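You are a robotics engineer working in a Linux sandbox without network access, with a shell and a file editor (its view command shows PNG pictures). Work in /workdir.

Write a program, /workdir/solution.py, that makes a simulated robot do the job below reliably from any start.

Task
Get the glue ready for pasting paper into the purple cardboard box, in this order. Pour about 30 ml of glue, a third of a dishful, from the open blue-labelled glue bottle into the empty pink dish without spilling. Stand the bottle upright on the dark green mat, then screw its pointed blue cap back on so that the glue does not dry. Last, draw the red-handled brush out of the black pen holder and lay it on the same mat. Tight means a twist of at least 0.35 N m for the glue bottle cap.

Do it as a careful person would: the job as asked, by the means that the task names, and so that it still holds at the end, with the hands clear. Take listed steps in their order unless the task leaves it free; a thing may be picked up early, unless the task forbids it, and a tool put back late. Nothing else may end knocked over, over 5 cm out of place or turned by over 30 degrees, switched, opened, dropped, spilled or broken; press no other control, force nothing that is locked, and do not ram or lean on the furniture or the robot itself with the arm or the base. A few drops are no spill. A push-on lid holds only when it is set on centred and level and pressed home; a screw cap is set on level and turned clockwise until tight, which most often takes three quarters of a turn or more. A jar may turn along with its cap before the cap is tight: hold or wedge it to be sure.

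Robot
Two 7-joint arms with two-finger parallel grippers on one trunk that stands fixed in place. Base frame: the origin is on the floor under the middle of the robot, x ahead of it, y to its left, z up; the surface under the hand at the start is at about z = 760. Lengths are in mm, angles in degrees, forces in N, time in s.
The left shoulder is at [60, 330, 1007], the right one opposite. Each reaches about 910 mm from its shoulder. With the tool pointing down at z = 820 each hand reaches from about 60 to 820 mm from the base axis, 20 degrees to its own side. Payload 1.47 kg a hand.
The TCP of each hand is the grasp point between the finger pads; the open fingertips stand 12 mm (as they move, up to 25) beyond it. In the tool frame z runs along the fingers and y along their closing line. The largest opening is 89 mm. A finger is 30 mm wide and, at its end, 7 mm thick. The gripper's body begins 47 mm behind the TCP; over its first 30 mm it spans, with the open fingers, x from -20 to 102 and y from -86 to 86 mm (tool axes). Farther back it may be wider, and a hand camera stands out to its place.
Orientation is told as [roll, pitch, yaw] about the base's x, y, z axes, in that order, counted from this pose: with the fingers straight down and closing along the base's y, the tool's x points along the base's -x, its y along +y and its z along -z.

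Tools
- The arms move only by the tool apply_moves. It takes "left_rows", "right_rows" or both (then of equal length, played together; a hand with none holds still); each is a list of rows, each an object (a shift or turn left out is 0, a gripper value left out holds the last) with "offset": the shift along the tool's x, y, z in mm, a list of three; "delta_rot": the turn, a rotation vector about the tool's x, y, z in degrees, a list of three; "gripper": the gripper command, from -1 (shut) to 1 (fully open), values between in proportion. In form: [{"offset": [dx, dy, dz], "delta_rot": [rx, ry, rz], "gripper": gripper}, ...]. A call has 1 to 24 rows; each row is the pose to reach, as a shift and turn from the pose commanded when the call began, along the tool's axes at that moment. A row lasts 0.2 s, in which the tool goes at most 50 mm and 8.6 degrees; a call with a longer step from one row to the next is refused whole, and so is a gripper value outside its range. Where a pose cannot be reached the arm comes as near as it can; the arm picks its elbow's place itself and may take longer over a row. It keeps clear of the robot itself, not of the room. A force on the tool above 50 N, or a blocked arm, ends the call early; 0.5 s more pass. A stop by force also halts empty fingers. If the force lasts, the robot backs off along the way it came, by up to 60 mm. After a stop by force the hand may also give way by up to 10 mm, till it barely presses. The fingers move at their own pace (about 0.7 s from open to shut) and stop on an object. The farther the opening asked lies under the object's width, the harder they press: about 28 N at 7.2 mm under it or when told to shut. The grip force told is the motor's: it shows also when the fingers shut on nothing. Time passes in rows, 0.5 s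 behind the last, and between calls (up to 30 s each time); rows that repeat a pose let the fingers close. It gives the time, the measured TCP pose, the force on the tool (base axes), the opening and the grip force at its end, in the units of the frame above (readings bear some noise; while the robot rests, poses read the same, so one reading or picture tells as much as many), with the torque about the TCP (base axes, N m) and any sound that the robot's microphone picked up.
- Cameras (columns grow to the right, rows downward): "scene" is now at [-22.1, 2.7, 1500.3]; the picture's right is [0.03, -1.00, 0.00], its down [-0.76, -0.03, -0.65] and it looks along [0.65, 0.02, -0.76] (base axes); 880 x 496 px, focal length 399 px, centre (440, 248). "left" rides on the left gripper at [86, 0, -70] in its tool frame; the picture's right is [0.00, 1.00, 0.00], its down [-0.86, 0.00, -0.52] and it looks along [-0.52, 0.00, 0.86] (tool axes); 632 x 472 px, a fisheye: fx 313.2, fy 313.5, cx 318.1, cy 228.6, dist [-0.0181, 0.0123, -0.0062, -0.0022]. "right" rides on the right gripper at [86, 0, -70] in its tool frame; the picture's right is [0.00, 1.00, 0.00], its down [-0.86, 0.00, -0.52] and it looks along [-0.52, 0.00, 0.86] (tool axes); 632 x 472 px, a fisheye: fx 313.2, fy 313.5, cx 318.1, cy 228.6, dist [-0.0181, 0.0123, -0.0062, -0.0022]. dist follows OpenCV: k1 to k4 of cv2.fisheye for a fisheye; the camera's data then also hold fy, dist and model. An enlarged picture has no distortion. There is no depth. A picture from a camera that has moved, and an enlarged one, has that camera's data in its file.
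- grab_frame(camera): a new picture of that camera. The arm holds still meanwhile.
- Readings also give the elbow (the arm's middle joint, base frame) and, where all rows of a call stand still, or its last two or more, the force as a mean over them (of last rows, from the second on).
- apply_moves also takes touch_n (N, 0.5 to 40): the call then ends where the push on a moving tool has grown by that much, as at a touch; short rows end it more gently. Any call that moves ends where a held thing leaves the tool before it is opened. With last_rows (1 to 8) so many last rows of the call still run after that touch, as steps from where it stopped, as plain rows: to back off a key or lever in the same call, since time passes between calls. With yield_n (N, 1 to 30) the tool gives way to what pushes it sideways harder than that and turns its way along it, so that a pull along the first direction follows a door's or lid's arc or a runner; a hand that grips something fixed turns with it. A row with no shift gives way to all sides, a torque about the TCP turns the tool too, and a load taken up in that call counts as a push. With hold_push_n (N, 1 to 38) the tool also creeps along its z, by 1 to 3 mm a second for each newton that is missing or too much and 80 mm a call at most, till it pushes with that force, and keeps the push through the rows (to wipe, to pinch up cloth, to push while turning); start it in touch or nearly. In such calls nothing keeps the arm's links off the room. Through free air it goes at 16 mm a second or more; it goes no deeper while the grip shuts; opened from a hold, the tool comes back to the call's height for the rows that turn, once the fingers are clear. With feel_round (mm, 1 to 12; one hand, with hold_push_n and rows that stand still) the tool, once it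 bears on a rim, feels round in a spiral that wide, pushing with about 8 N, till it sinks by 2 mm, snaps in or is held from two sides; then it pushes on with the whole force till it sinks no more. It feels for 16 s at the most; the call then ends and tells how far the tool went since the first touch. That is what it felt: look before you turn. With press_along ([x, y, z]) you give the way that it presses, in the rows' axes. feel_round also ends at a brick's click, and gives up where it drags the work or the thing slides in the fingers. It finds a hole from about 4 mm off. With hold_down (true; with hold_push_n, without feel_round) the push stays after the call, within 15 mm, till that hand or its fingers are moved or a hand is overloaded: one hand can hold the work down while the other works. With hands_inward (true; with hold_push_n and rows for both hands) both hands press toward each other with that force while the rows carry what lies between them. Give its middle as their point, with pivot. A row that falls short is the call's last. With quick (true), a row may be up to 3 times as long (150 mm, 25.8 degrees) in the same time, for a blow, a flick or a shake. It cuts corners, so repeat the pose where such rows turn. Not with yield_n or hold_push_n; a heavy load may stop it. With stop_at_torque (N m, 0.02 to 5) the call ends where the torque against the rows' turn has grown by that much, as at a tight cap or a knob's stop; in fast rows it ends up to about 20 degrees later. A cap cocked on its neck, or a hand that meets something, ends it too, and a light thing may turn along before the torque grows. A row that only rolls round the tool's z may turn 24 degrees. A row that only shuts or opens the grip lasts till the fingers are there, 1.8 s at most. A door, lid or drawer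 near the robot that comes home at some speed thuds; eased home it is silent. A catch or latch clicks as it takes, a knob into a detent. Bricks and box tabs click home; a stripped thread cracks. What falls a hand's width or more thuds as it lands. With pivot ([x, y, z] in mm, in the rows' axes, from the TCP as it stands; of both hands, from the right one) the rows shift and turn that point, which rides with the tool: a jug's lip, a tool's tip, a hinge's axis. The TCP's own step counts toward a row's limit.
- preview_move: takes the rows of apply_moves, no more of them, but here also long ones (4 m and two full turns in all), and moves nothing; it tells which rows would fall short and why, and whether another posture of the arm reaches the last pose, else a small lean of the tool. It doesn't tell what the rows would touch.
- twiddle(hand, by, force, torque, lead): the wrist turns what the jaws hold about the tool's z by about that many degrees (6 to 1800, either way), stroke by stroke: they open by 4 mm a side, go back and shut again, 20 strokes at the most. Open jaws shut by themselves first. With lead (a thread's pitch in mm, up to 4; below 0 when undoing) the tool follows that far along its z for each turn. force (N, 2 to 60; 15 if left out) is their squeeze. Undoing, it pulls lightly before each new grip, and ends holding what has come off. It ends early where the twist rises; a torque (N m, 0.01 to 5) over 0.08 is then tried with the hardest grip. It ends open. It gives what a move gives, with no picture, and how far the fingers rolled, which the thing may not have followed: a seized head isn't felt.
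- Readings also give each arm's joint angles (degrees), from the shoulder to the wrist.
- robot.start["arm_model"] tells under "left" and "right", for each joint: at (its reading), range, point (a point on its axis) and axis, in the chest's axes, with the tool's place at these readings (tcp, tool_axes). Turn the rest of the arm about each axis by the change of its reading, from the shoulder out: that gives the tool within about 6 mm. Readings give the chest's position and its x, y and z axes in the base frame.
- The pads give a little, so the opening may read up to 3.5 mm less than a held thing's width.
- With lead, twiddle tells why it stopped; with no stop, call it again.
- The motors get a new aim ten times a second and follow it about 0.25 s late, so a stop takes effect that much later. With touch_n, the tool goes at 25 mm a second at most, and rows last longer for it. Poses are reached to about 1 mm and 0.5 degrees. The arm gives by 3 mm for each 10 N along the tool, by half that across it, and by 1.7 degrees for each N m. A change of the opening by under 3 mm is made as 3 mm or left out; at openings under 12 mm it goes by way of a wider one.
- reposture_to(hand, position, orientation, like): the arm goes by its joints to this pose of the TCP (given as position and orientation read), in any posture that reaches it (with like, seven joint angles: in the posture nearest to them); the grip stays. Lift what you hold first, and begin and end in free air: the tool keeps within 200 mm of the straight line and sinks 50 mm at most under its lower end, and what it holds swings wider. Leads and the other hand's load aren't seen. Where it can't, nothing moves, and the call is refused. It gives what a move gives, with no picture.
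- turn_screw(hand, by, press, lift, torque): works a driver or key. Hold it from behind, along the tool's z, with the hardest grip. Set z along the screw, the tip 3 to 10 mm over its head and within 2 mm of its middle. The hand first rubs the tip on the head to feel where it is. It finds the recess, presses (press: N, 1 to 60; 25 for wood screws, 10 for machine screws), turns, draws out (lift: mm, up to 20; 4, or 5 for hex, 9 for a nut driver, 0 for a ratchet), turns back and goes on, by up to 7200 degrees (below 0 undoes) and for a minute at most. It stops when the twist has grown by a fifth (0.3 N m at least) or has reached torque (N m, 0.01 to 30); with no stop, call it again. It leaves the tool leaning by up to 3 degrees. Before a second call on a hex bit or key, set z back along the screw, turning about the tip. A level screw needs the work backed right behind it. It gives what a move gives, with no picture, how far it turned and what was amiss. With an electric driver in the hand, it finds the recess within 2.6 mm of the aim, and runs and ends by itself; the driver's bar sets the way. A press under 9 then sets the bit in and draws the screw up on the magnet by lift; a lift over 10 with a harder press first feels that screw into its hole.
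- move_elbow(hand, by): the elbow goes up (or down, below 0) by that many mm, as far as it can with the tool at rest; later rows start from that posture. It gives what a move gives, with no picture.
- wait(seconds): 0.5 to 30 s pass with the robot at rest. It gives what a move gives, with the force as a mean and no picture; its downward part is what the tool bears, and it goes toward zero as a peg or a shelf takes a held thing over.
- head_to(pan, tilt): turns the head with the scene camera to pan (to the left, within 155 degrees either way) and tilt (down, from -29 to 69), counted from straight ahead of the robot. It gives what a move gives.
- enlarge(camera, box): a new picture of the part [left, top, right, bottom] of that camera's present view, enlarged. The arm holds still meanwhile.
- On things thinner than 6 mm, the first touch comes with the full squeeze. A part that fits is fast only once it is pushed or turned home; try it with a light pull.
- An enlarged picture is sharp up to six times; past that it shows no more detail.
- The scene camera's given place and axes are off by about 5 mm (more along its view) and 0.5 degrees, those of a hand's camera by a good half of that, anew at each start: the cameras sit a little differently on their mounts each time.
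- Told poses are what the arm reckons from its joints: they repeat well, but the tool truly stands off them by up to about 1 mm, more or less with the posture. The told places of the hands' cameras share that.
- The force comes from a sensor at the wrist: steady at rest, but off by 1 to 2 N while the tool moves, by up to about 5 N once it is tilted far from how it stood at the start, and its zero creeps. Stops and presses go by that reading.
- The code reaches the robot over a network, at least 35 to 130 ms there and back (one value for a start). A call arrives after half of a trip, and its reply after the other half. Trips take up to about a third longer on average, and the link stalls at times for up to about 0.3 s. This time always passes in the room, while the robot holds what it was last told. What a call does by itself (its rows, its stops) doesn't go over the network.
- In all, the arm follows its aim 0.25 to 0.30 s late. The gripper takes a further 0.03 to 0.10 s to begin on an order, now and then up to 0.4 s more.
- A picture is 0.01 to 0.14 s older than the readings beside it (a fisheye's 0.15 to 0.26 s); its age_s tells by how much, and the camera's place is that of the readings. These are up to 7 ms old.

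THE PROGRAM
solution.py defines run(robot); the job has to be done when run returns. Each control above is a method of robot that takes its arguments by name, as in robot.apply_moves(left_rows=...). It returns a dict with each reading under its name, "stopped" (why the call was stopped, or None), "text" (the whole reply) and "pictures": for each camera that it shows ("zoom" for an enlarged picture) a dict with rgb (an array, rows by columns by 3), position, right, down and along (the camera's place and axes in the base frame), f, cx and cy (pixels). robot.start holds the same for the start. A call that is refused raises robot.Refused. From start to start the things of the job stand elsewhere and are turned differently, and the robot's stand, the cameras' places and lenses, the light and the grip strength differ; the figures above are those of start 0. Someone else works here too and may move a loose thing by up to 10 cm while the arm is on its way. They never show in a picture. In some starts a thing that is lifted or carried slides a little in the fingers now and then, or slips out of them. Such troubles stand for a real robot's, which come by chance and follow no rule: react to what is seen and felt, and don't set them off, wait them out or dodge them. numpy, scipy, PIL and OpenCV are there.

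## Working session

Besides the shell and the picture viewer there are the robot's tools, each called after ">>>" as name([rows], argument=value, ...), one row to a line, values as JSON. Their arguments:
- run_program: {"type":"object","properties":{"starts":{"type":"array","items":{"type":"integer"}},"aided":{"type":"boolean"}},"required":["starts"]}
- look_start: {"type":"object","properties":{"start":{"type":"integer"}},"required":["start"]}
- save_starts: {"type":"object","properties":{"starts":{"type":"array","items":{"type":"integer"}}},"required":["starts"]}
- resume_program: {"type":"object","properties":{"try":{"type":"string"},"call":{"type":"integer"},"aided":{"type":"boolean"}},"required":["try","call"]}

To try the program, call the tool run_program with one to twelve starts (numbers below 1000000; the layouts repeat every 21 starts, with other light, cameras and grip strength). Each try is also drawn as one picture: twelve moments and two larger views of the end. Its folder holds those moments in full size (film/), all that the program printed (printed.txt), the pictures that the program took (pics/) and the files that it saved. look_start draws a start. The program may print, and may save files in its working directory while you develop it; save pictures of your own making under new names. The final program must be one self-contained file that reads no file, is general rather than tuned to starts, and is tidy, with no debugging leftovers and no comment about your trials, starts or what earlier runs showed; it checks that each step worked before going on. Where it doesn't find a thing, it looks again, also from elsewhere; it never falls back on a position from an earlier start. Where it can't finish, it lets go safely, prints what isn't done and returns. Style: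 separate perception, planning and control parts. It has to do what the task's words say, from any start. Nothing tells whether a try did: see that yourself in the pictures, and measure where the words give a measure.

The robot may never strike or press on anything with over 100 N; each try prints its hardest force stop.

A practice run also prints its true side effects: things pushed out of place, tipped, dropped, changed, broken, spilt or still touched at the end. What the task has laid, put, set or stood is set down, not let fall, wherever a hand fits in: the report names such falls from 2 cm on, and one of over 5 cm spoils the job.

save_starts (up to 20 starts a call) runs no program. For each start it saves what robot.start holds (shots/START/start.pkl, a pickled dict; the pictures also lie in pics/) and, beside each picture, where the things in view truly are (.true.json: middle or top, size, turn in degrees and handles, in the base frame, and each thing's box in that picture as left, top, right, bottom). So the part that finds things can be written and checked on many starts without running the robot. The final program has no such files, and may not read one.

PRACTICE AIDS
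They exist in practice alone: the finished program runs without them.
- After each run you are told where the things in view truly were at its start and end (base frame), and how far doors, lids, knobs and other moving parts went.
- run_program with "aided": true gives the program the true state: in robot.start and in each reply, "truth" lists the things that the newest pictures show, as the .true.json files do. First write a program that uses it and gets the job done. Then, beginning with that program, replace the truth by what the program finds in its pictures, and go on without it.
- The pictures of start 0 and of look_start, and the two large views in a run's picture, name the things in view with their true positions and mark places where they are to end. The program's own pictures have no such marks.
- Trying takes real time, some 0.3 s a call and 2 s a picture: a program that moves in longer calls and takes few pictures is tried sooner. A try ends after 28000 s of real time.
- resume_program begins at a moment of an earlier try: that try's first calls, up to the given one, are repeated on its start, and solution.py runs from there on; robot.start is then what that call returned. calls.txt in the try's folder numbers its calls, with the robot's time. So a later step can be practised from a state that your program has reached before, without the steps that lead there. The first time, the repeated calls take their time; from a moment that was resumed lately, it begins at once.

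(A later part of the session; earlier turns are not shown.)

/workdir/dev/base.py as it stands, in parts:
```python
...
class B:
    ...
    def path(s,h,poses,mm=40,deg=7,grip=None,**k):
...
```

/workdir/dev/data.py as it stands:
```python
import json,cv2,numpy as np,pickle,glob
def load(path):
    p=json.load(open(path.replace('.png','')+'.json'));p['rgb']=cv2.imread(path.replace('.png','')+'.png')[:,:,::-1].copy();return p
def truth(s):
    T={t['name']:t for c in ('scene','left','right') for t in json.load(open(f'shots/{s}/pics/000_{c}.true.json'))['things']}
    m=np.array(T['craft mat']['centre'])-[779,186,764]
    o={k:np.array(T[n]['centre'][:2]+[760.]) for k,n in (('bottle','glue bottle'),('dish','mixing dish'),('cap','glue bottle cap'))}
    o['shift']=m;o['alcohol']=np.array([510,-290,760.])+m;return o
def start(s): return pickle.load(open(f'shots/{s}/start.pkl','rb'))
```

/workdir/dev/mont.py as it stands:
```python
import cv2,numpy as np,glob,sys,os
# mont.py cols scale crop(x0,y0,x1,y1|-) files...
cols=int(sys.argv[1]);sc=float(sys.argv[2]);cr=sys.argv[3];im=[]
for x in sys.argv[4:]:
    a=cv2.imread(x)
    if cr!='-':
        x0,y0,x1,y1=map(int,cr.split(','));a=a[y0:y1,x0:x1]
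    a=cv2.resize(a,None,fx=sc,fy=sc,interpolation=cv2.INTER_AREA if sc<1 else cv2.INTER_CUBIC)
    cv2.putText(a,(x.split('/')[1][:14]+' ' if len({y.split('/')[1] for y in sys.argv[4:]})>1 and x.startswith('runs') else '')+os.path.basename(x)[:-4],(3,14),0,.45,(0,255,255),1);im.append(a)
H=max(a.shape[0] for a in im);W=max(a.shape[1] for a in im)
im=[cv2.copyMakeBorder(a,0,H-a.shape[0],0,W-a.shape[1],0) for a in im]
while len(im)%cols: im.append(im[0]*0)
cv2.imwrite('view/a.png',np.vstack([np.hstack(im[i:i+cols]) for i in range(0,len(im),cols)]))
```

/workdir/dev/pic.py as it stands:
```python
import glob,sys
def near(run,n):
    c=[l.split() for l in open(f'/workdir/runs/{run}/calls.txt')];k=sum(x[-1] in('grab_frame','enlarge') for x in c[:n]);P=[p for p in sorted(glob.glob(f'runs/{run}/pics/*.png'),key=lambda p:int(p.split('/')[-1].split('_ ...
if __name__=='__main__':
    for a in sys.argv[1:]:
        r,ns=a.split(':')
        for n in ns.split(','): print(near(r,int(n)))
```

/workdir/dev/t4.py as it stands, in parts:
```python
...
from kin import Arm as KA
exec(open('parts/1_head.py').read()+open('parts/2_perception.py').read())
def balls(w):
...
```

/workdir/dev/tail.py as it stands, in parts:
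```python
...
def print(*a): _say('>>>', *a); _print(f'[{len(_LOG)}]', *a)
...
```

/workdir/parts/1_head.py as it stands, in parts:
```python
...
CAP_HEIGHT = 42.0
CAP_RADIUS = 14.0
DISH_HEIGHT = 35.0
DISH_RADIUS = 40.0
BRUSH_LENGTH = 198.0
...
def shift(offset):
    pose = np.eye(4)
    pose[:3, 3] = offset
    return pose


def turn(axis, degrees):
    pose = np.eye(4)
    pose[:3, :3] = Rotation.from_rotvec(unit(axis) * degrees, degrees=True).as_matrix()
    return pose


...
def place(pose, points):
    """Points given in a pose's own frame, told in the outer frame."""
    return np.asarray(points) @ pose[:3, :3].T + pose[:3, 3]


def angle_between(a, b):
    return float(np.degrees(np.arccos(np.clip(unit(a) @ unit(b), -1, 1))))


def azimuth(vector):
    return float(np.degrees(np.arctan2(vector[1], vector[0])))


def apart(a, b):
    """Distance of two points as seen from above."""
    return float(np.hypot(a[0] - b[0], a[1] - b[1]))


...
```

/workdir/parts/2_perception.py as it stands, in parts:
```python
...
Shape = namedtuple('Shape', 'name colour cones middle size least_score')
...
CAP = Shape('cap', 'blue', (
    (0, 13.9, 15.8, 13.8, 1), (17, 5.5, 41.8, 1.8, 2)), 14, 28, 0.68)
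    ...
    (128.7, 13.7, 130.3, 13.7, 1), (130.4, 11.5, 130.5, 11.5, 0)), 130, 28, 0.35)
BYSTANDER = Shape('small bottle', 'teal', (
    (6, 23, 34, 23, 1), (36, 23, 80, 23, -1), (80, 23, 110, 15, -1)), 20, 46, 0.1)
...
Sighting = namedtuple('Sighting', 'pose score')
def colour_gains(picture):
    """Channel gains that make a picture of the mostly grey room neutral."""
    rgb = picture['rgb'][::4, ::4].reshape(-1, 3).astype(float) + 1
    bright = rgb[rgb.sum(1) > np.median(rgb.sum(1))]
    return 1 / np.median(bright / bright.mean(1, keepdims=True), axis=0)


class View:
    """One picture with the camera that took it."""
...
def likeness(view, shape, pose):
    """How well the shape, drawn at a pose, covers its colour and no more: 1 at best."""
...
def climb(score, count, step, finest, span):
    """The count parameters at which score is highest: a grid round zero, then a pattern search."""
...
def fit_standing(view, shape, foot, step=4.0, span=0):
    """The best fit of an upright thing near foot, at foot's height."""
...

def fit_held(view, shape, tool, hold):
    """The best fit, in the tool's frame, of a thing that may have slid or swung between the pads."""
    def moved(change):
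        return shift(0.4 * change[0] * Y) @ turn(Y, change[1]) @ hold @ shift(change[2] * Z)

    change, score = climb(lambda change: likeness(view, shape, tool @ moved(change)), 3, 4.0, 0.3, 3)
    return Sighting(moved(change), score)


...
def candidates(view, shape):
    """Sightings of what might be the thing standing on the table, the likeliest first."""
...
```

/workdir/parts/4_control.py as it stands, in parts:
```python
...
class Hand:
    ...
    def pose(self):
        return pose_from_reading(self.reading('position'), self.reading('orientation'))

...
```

View /workdir/start0/pics/000_scene.png

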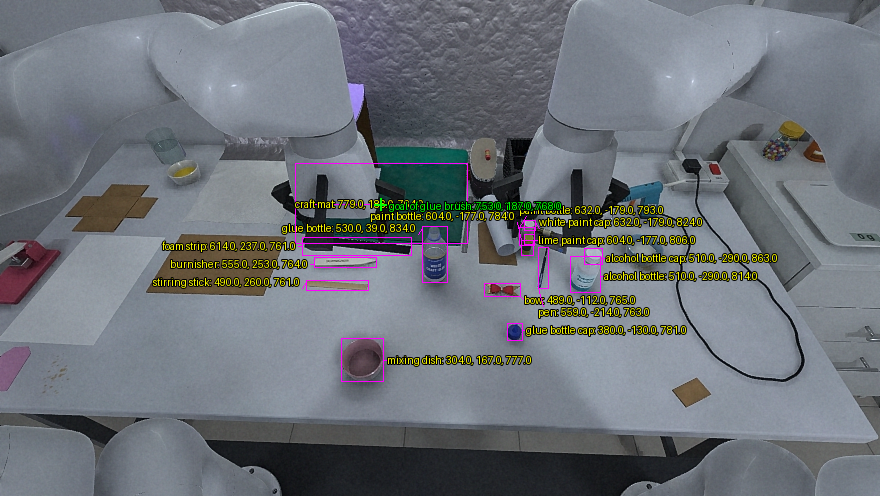

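```bash
cd /workdir; python3 - <<'E'
import re,numpy as np,glob
ml=lambda s:np.interp(s,(0.01,0.45,0.515,0.587,0.7),(0,12.5,16.5,30,57))
for r in ['runs/014_start0']+[f'runs/015_start{i}' for i in range(1,13)]:
    try: L=open(r+'/dev.txt').read().split('\n')
    except: continue
    o=r[-7:]
    for l in L:
        if m:=re.search(r'weight (\S+)',l): o+=f' W{m[1]}'
        if m:=re.search(r'glue_share (\S+)',l):
            if m[1]!='None': o+=f' {ml(float(m[1])):.0f}ml'
        if m:=re.search(r'-> (\S+)',l): o+=f' |{m[1]}:'
    print(o)
E
cat dev/vol.py; cat runs/015_start3/dev.txt | cut -c1-200 | sed -n 30,70p
```

```text
_start1 W1.70 0ml |84.5: 11ml |85.5: 15ml |86.5: 20ml |87.5: 26ml
_start2 W1.80 0ml |83.5: 3ml |85.5: 11ml |86.5: 14ml |87.5: 21ml |88.5: 23ml |89.5: 27ml
_start3 W1.90 0ml |82.5: 3ml |84.5: 8ml |86.5: 15ml |87.5: 16ml |88.5: W1.40 26ml
_start4 W1.80 0ml |83.5: 3ml |85.5: 12ml |86.5: 17ml |87.5: 24ml
_start5 W1.80 0ml |83.5: 6ml |85.5: 12ml |86.5: 19ml |87.5: 23ml |88.5: 26ml
_start6 W1.70 0ml |84.5: 7ml |86.5: 14ml |87.5: 21ml |88.5: 25ml
_start7 W1.90 0ml |82.5: 1ml |84.5: 14ml |85.5: 17ml |86.5: 21ml |87.5: 25ml
_start8 W1.60 0ml |85.6: 11ml |86.6: 17ml |87.6: 16ml |88.6: 27ml
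_start9 W2.00 0ml |81.4: 0ml |83.4: 6ml |85.4: 15ml |86.4: 16ml |87.4: 20ml |88.4: 26ml
start10 W1.60 0ml |85.6: 10ml |86.6: 14ml |87.6: 21ml |88.6: W1.10 W1.20 W1.40 W1.30 W0.80
start11 W1.60 0ml |85.6: 8ml |87.6: 17ml |88.6: 29ml
start12 W1.90 0ml |82.5: 2ml |84.5: 8ml |86.5: W1.50 16ml |85.6: W1.20 W1.60 W1.20 W1.50
import numpy as np
PZ=[1,92,99,108,115,121,127,148];PR=[25.2,25.2,24.8,22,18.3,14.7,10.4,10.4]
z=np.arange(1.25,148,.5);r=np.interp(z,PZ,PR)
def V(t,head=0):
    t=np.radians(t) # height of point: z cos t - x sin t ; lip x=+r
    H=148*np.cos(t)-PR[-1]*np.sin(t)+head
    x0=np.clip((z*np.cos(t)-H)/np.sin(t)/r,-1,1)
    return float(np.sum(r*r*(np.arccos(x0)-x0*np.sqrt(1-x0*x0)))*.5/1000)
if __name__=='__main__':
    print('full',np.sum(np.pi*r*r)*.5/1000)
    for t in range(66,98,2): print(t,round(V(t),1),round(V(t,1),1),round(V(t,2),1),round(V(t,4),1))
[76] fit_held neck ring [-60.8   2.6  32.9] lean 64.2 score 0.63 
[78] find left dish [338.5   8.5 760. ] true ([338.0, 7.0, 777.0], 0) 
[79] glue_share 0.5034920789428856 
[79] next_tilt poured 24.7 -> 88.5 
[87] fit_held neck ring [-61.3   2.1  33.1] lean 64.2 score 0.64 
[89] find left dish None true ([338.0, 7.0, 777.0], 0) 
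[92] fit_held neck ring [-62.5   2.   33. ] lean 64.7 score 0.66 
[92] best_of the mat: left merit 0.78 (-60,) [  43.   16.  -26.  128.   63.   88. -148.] 
[95] find_mat_edge -7.43006057761419 mat [ 621.2 -131.9] 
[98] fit_held neck ring [-62.8   2.3  33.5] lean 64.5 score 0.74 
[100] feel_down True [662.4  31.6 837.9] F [ 1.   0.6 -0.6] 
[102] >>> Trouble: the dish is no longer where it was seen
[110] find scene glue bottle [673.6  24.6 765. ] true ([666.0, 27.0, 839.0], 0) 
[111] find scene dish [340.    7.7 760. ] true ([338.0, 7.0, 777.0], 0) 
[112] find scene cap [ 380.7 -229.6  760. ] true ([380.0, -230.0, 781.0], 0) 
[112] best_of handle the bottle: left merit 0.43 (45, (20, 1), 45) [ 58.  44.  -3.  65. -61.  90. 112.] 
[117] find left glue bottle [665.1  22.8 765. ] true ([666.0, 27.0, 839.0], 0) 
[121] find left glue bottle [666.4  24.5 765. ] true ([666.0, 27.0, 839.0], 0) 
[124] shut_on glue bottle 51.1 [663.   21.4 838. ] F [-2.4  2.3  0.8]  
[126] fit_held neck ring [-62.5   2.4  32.1] lean 64.8 score 0.72 
[130] fit_held neck ring [-62.8   2.3  32.2] lean 64.8 score 0.71 
[130] take_bottle weight 1.40 (53s)
[132] fit_held neck ring [-62.8   2.4  32.2] lean 64.8 score 0.71 
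[132] best_of pour: left merit 0.57 ((20, 1), 30) [ 50.  48.  -8.  76. -64.  73. 120.] 
[136] find left dish [340.1   3.  760. ] true ([338.0, 7.0, 777.0], 0) 
[138] fit_held neck ring [-62.1   2.2  31.9] lean 64.8 score 0.65 
[140] find left dish [340.   3. 760.] true ([338.0, 7.0, 777.0], 0) 
[141] glue_share 0.567739983358128 
[144] fit_held neck ring [-62.9   2.1  31.9] lean 65.1 score 0.66 
[144] best_of the mat: left merit 0.82 (30,) [ 70.  37.   2.  92. -36. 108. 151.] 
[147] find_mat_edge -6.526363187177956 mat [ 621.2 -132.2] 
[150] fit_held neck ring [-63.1   2.3  32. ] lean 65.1 score 0.73 
[152] feel_down True [663.  26. 838.] F [-2.1  2.3  0.9] 
[159] find scene glue bottle [676.6  26.7 765. ] true ([669.0, 29.0, 839.0], 0) 
[163] find scene glue bottle [677.2  27.  765. ] true ([669.0, 29.0, 839.0], 0) 
[164] find scene cap [ 380.8 -229.7  760. ] true ([380.0, -230.0, 781.0], 0) 
[165] find scene dish [340.4   7.8 760. ] true ([338.0, 7.0, 777.0], 0) 
[165] best_of handle the cap: left merit 0.50 (-45, -16) [55. 22.  8. 89. -9. 55. 21.] 
[170] find left cap [ 375.5 -230.   760. ] true ([380.0, -230.0, 781.0], 0) 
[174] find left cap [ 375.9 -232.1  760. ] true ([380.0, -230.0, 781.0], 0) 
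[178] find left cap [ 376.3 -227.4  760. ] true ([380.0, -230.0, 781.0], 0) 
```

```bash
cd /workdir; ls runs/014_start0 runs/014_start0/pics | grep -v json | tail -22 | tr '\n' ' '; python3 dev/mont.py 3 0.7 - $(ls runs/014_start0/pics/*.png | sort -t/ -k4 -n | tail -6)
```

```text
189_left.png 190_zoom.png 193_left.png 194_zoom.png 196_left.png 197_zoom.png 301_scene.png 302_zoom.png 303_zoom.png 305_scene.png 306_zoom.png 311_right.png 314_right.png 317_right.png 320_right.png 323_right.png 327_right.png 330_right.png 334_right.png 336_scene.png 339_right.png 342_right.png 
```

View /workdir/view/a.png

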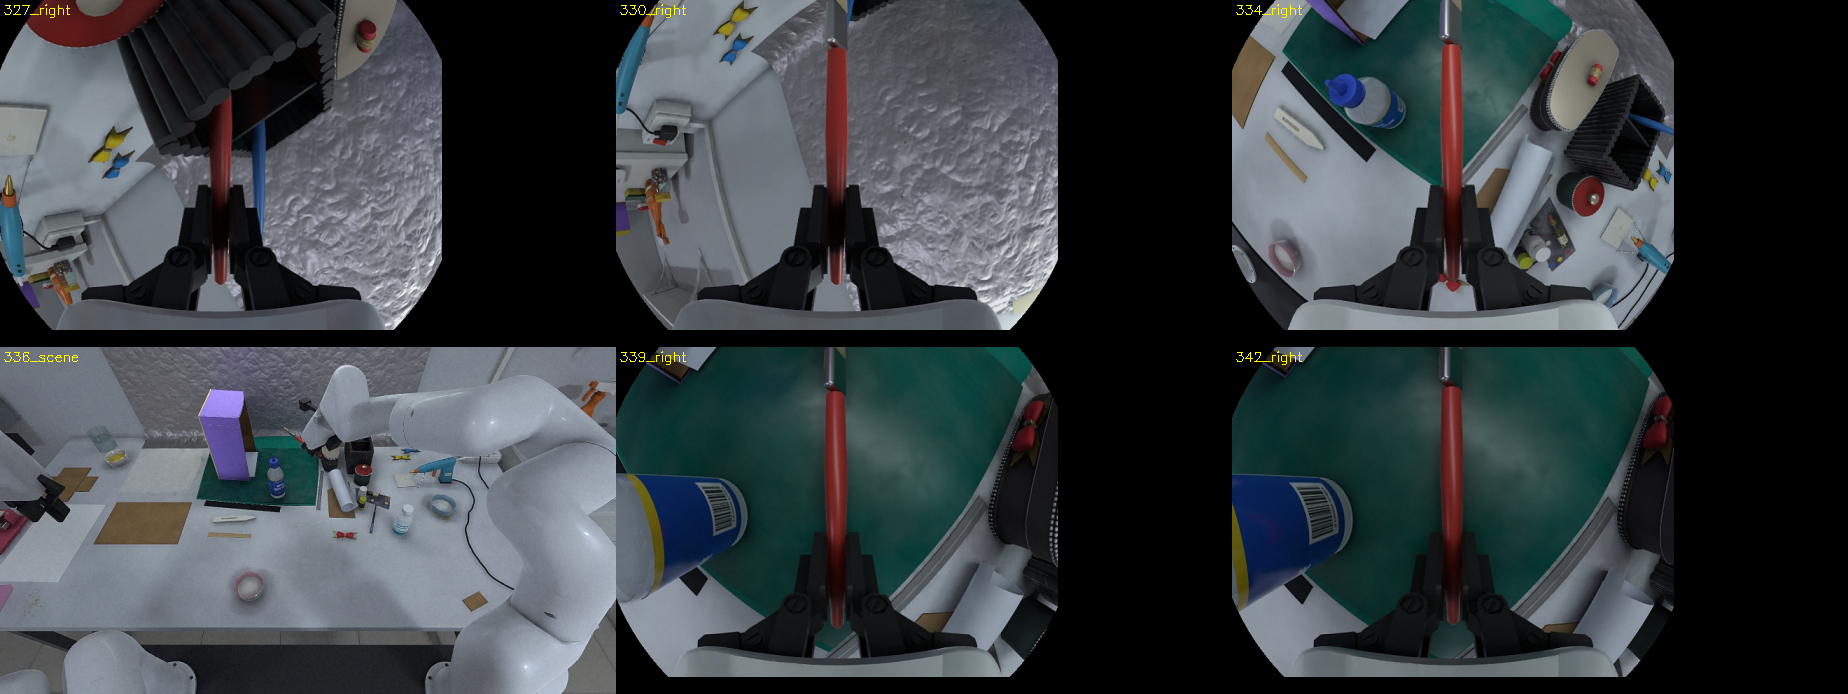

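```bash
cd /workdir; cp -r parts parts_v1; python3 - <<'E'
import re
p='parts/1_head.py';s=open(p).read()
s=s.replace("CAP_RADIUS = 14.0\n","CAP_RADIUS = 14.0\nSKIRT_MIDDLE = 8.0      # of the cap's ribbed part, from its foot\n")
open(p,'w').write(s)
p='parts/2_perception.py';s=open(p).read()
s=s.replace("""BYSTANDER = Shape(""","""CAP_ON = Shape('cap on the bottle', 'blue', (
    (128, 14, 135, 14, 0), (136, 13.9, 151.8, 13.8, 1), (153, 5.5, 177.8, 1.8, 2)), 150, 28, 0.55)
BYSTANDER = Shape(""")
s=s.replace('''def fit_held(view''','''def fallen_cap(point, heading, tilt):
    """The pose of a cap that lies with its skirt on a point and its nozzle toward a heading."""
    height = CAP_RADIUS * np.sin(np.radians(tilt)) - SKIRT_MIDDLE * np.cos(np.radians(tilt))
    return shift(point + height * Z) @ turn(Z, heading) @ turn(Y, tilt) @ shift(-SKIRT_MIDDLE * Z)


def fit_fallen_cap(view, point):
    """The best fit near a point of a cap that lies on its skirt, or on its skirt and its tip."""
    def fit(heading, tilt):
        def posed(change):
            return fallen_cap(point + np.append(change[:2], 0), heading + 3 * change[2], tilt)

        change, score = climb(lambda change: likeness(view, CAP, posed(change)), 3, 4.0, 0.5, 0)
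        return Sighting(posed(change), score)

    guesses = sorted(itertools.product(range(0, 360, 20), (90, 115)),
                     key=lambda guess: -likeness(view, CAP, fallen_cap(point, *guess)))
    return max((fit(*guess) for guess in guesses[:4]), key=lambda sighting: sighting.score)


def fit_held(view''')
open(p,'w').write(s)
E
cat > dev/t20.py <<'E'
import sys,time,re;sys.path.insert(0,'dev')
from data import *
from pic import near
exec(open('parts/1_head.py').read()+open('parts/2_perception.py').read())
np.set_printoptions(precision=0,suppress=True,linewidth=200)
for r in sys.argv[1:]:
    out=r+':';seen=0
    for l in open(f'runs/{r}/dev.txt'):
        m=re.match(r'\[(\d+)\] find (\w+) cap (.*) true \(\[(.*)\], (\d+)\)',l)
        if not m: continue
        seen+=1
        if seen>12: break
        f=near(r,int(m[1]));cam=m[2];T=np.array(eval(m[4]));T[2]=760
        g=colour_gains(load(f'runs/{r}/pics/000_{cam}'))
        v=View(load(f),g);t=time.time()
        c=[x for x in candidates(v,CAP) if apart(x.pose[:3,3],T)<45]
        if not c: out+=f' | {cam[0]} none';continue
        a=fit_standing(v,CAP,c[0].pose[:3,3]);b=fit_fallen_cap(v,a.pose[:3,3])
        out+=f' | {cam[0]} {a.score:.2f} {b.score:.2f}'
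        if m[5]!='0': out+=f' T{m[5]} {place(b.pose,21*Z)-T} az{azimuth(b.pose[:3,2]):.0f} t{angle_between(b.pose[:3,2],Z):.0f}'
    print(out,'%.1fs'%(time.time()-t))
E
ls runs/015_start7/pics | head -5; python3 dev/t20.py 015_start{1,2,3,4,5,6,7,8,9,11}
```

```text
000_left.json
000_left.png
000_right.json
000_right.png
000_scene.json
015_start1: | s 0.97 0.64 | s 0.96 0.64 | l 0.96 0.56 | l 0.98 0.61 | l 0.98 0.61 | l 0.98 0.61 | s none | s none | s none | l 0.20 0.30 | r 0.06 0.37 | s none 0.1s
015_start2: | s 0.98 0.66 | s 0.98 0.66 | l 0.95 0.55 | l 0.94 0.59 | l 0.95 0.60 | l 0.95 0.59 | s none | s none | s none | l 0.49 0.55 | r none | s none 0.1s
015_start3: | s 0.98 0.66 | s 0.98 0.66 | s 0.98 0.66 | l 0.96 0.54 | l 0.94 0.61 | l 0.93 0.61 | l 0.95 0.60 | s 0.65 0.73 T90 [26. -2. 14.] az68 t90 | s none | s 0.54 0.39 T90 [ 14. -17.  11.] az-153 t115 | l none | r 0.50 0.87 T90 [11.  9. 14.] az174 t90 0.4s
015_start4: | s 0.99 0.66 | s 0.99 0.66 | l 0.97 0.54 | l 0.97 0.61 | l 0.97 0.61 | l 0.97 0.61 | s none | s none | s none | l none | r 0.13 0.31 | s none 0.1s
015_start5: | s 0.98 0.67 | s 0.98 0.67 | l 0.96 0.55 | l 0.95 0.61 | l 0.95 0.61 | l 0.95 0.60 | s none | s none | s none | l none | r none | s none 0.1s
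015_start6: | s 0.97 0.66 | s 0.97 0.66 | l 0.96 0.53 | l 0.95 0.61 | l 0.94 0.61 | l 0.95 0.60 | s none | s none | s none | l 0.34 0.47 | r none | s none 0.1s
015_start7: | s 0.98 0.66 | s 0.98 0.66 | s 0.98 0.67 | l 0.96 0.52 | l 0.97 0.61 | l 0.98 0.61 | l 0.97 0.60 | s 0.66 0.93 T115 [-18.  -6.  11.] az-108 t115 | s 0.68 0.93 T115 [-14. -11.  11.] az-108 t115 | l 0.71 0.93 T115 [-3. -1. 11.] az-109 t115 | l 0.67 0.93 T115 [-2. -3. 11.] az-109 t115 | s 0.66 0.93 T115 [-18.  -6.  11.] az-108 t115 0.3s
015_start8: | s 0.84 0.61 | s 0.98 0.67 | l 0.97 0.53 | l 0.98 0.61 | l 0.98 0.61 | l 0.97 0.60 | s 0.22 0.43 | s none | s none | l none | r 0.39 0.54 | s 0.22 0.43 0.3s
015_start9: | s 0.98 0.67 | s 0.98 0.67 | l 0.96 0.53 | l 0.96 0.61 | l 0.95 0.61 | l 0.95 0.59 | s none | s none | s none | l 0.33 0.38 | r none | s none 0.1s
015_start11: | s 0.97 0.66 | s 0.97 0.66 | l 0.96 0.53 | l 0.96 0.61 | l 0.97 0.61 | l 0.97 0.60 | s none | s none | s 0.23 0.36 | l none | r none | s none 0.1s
```

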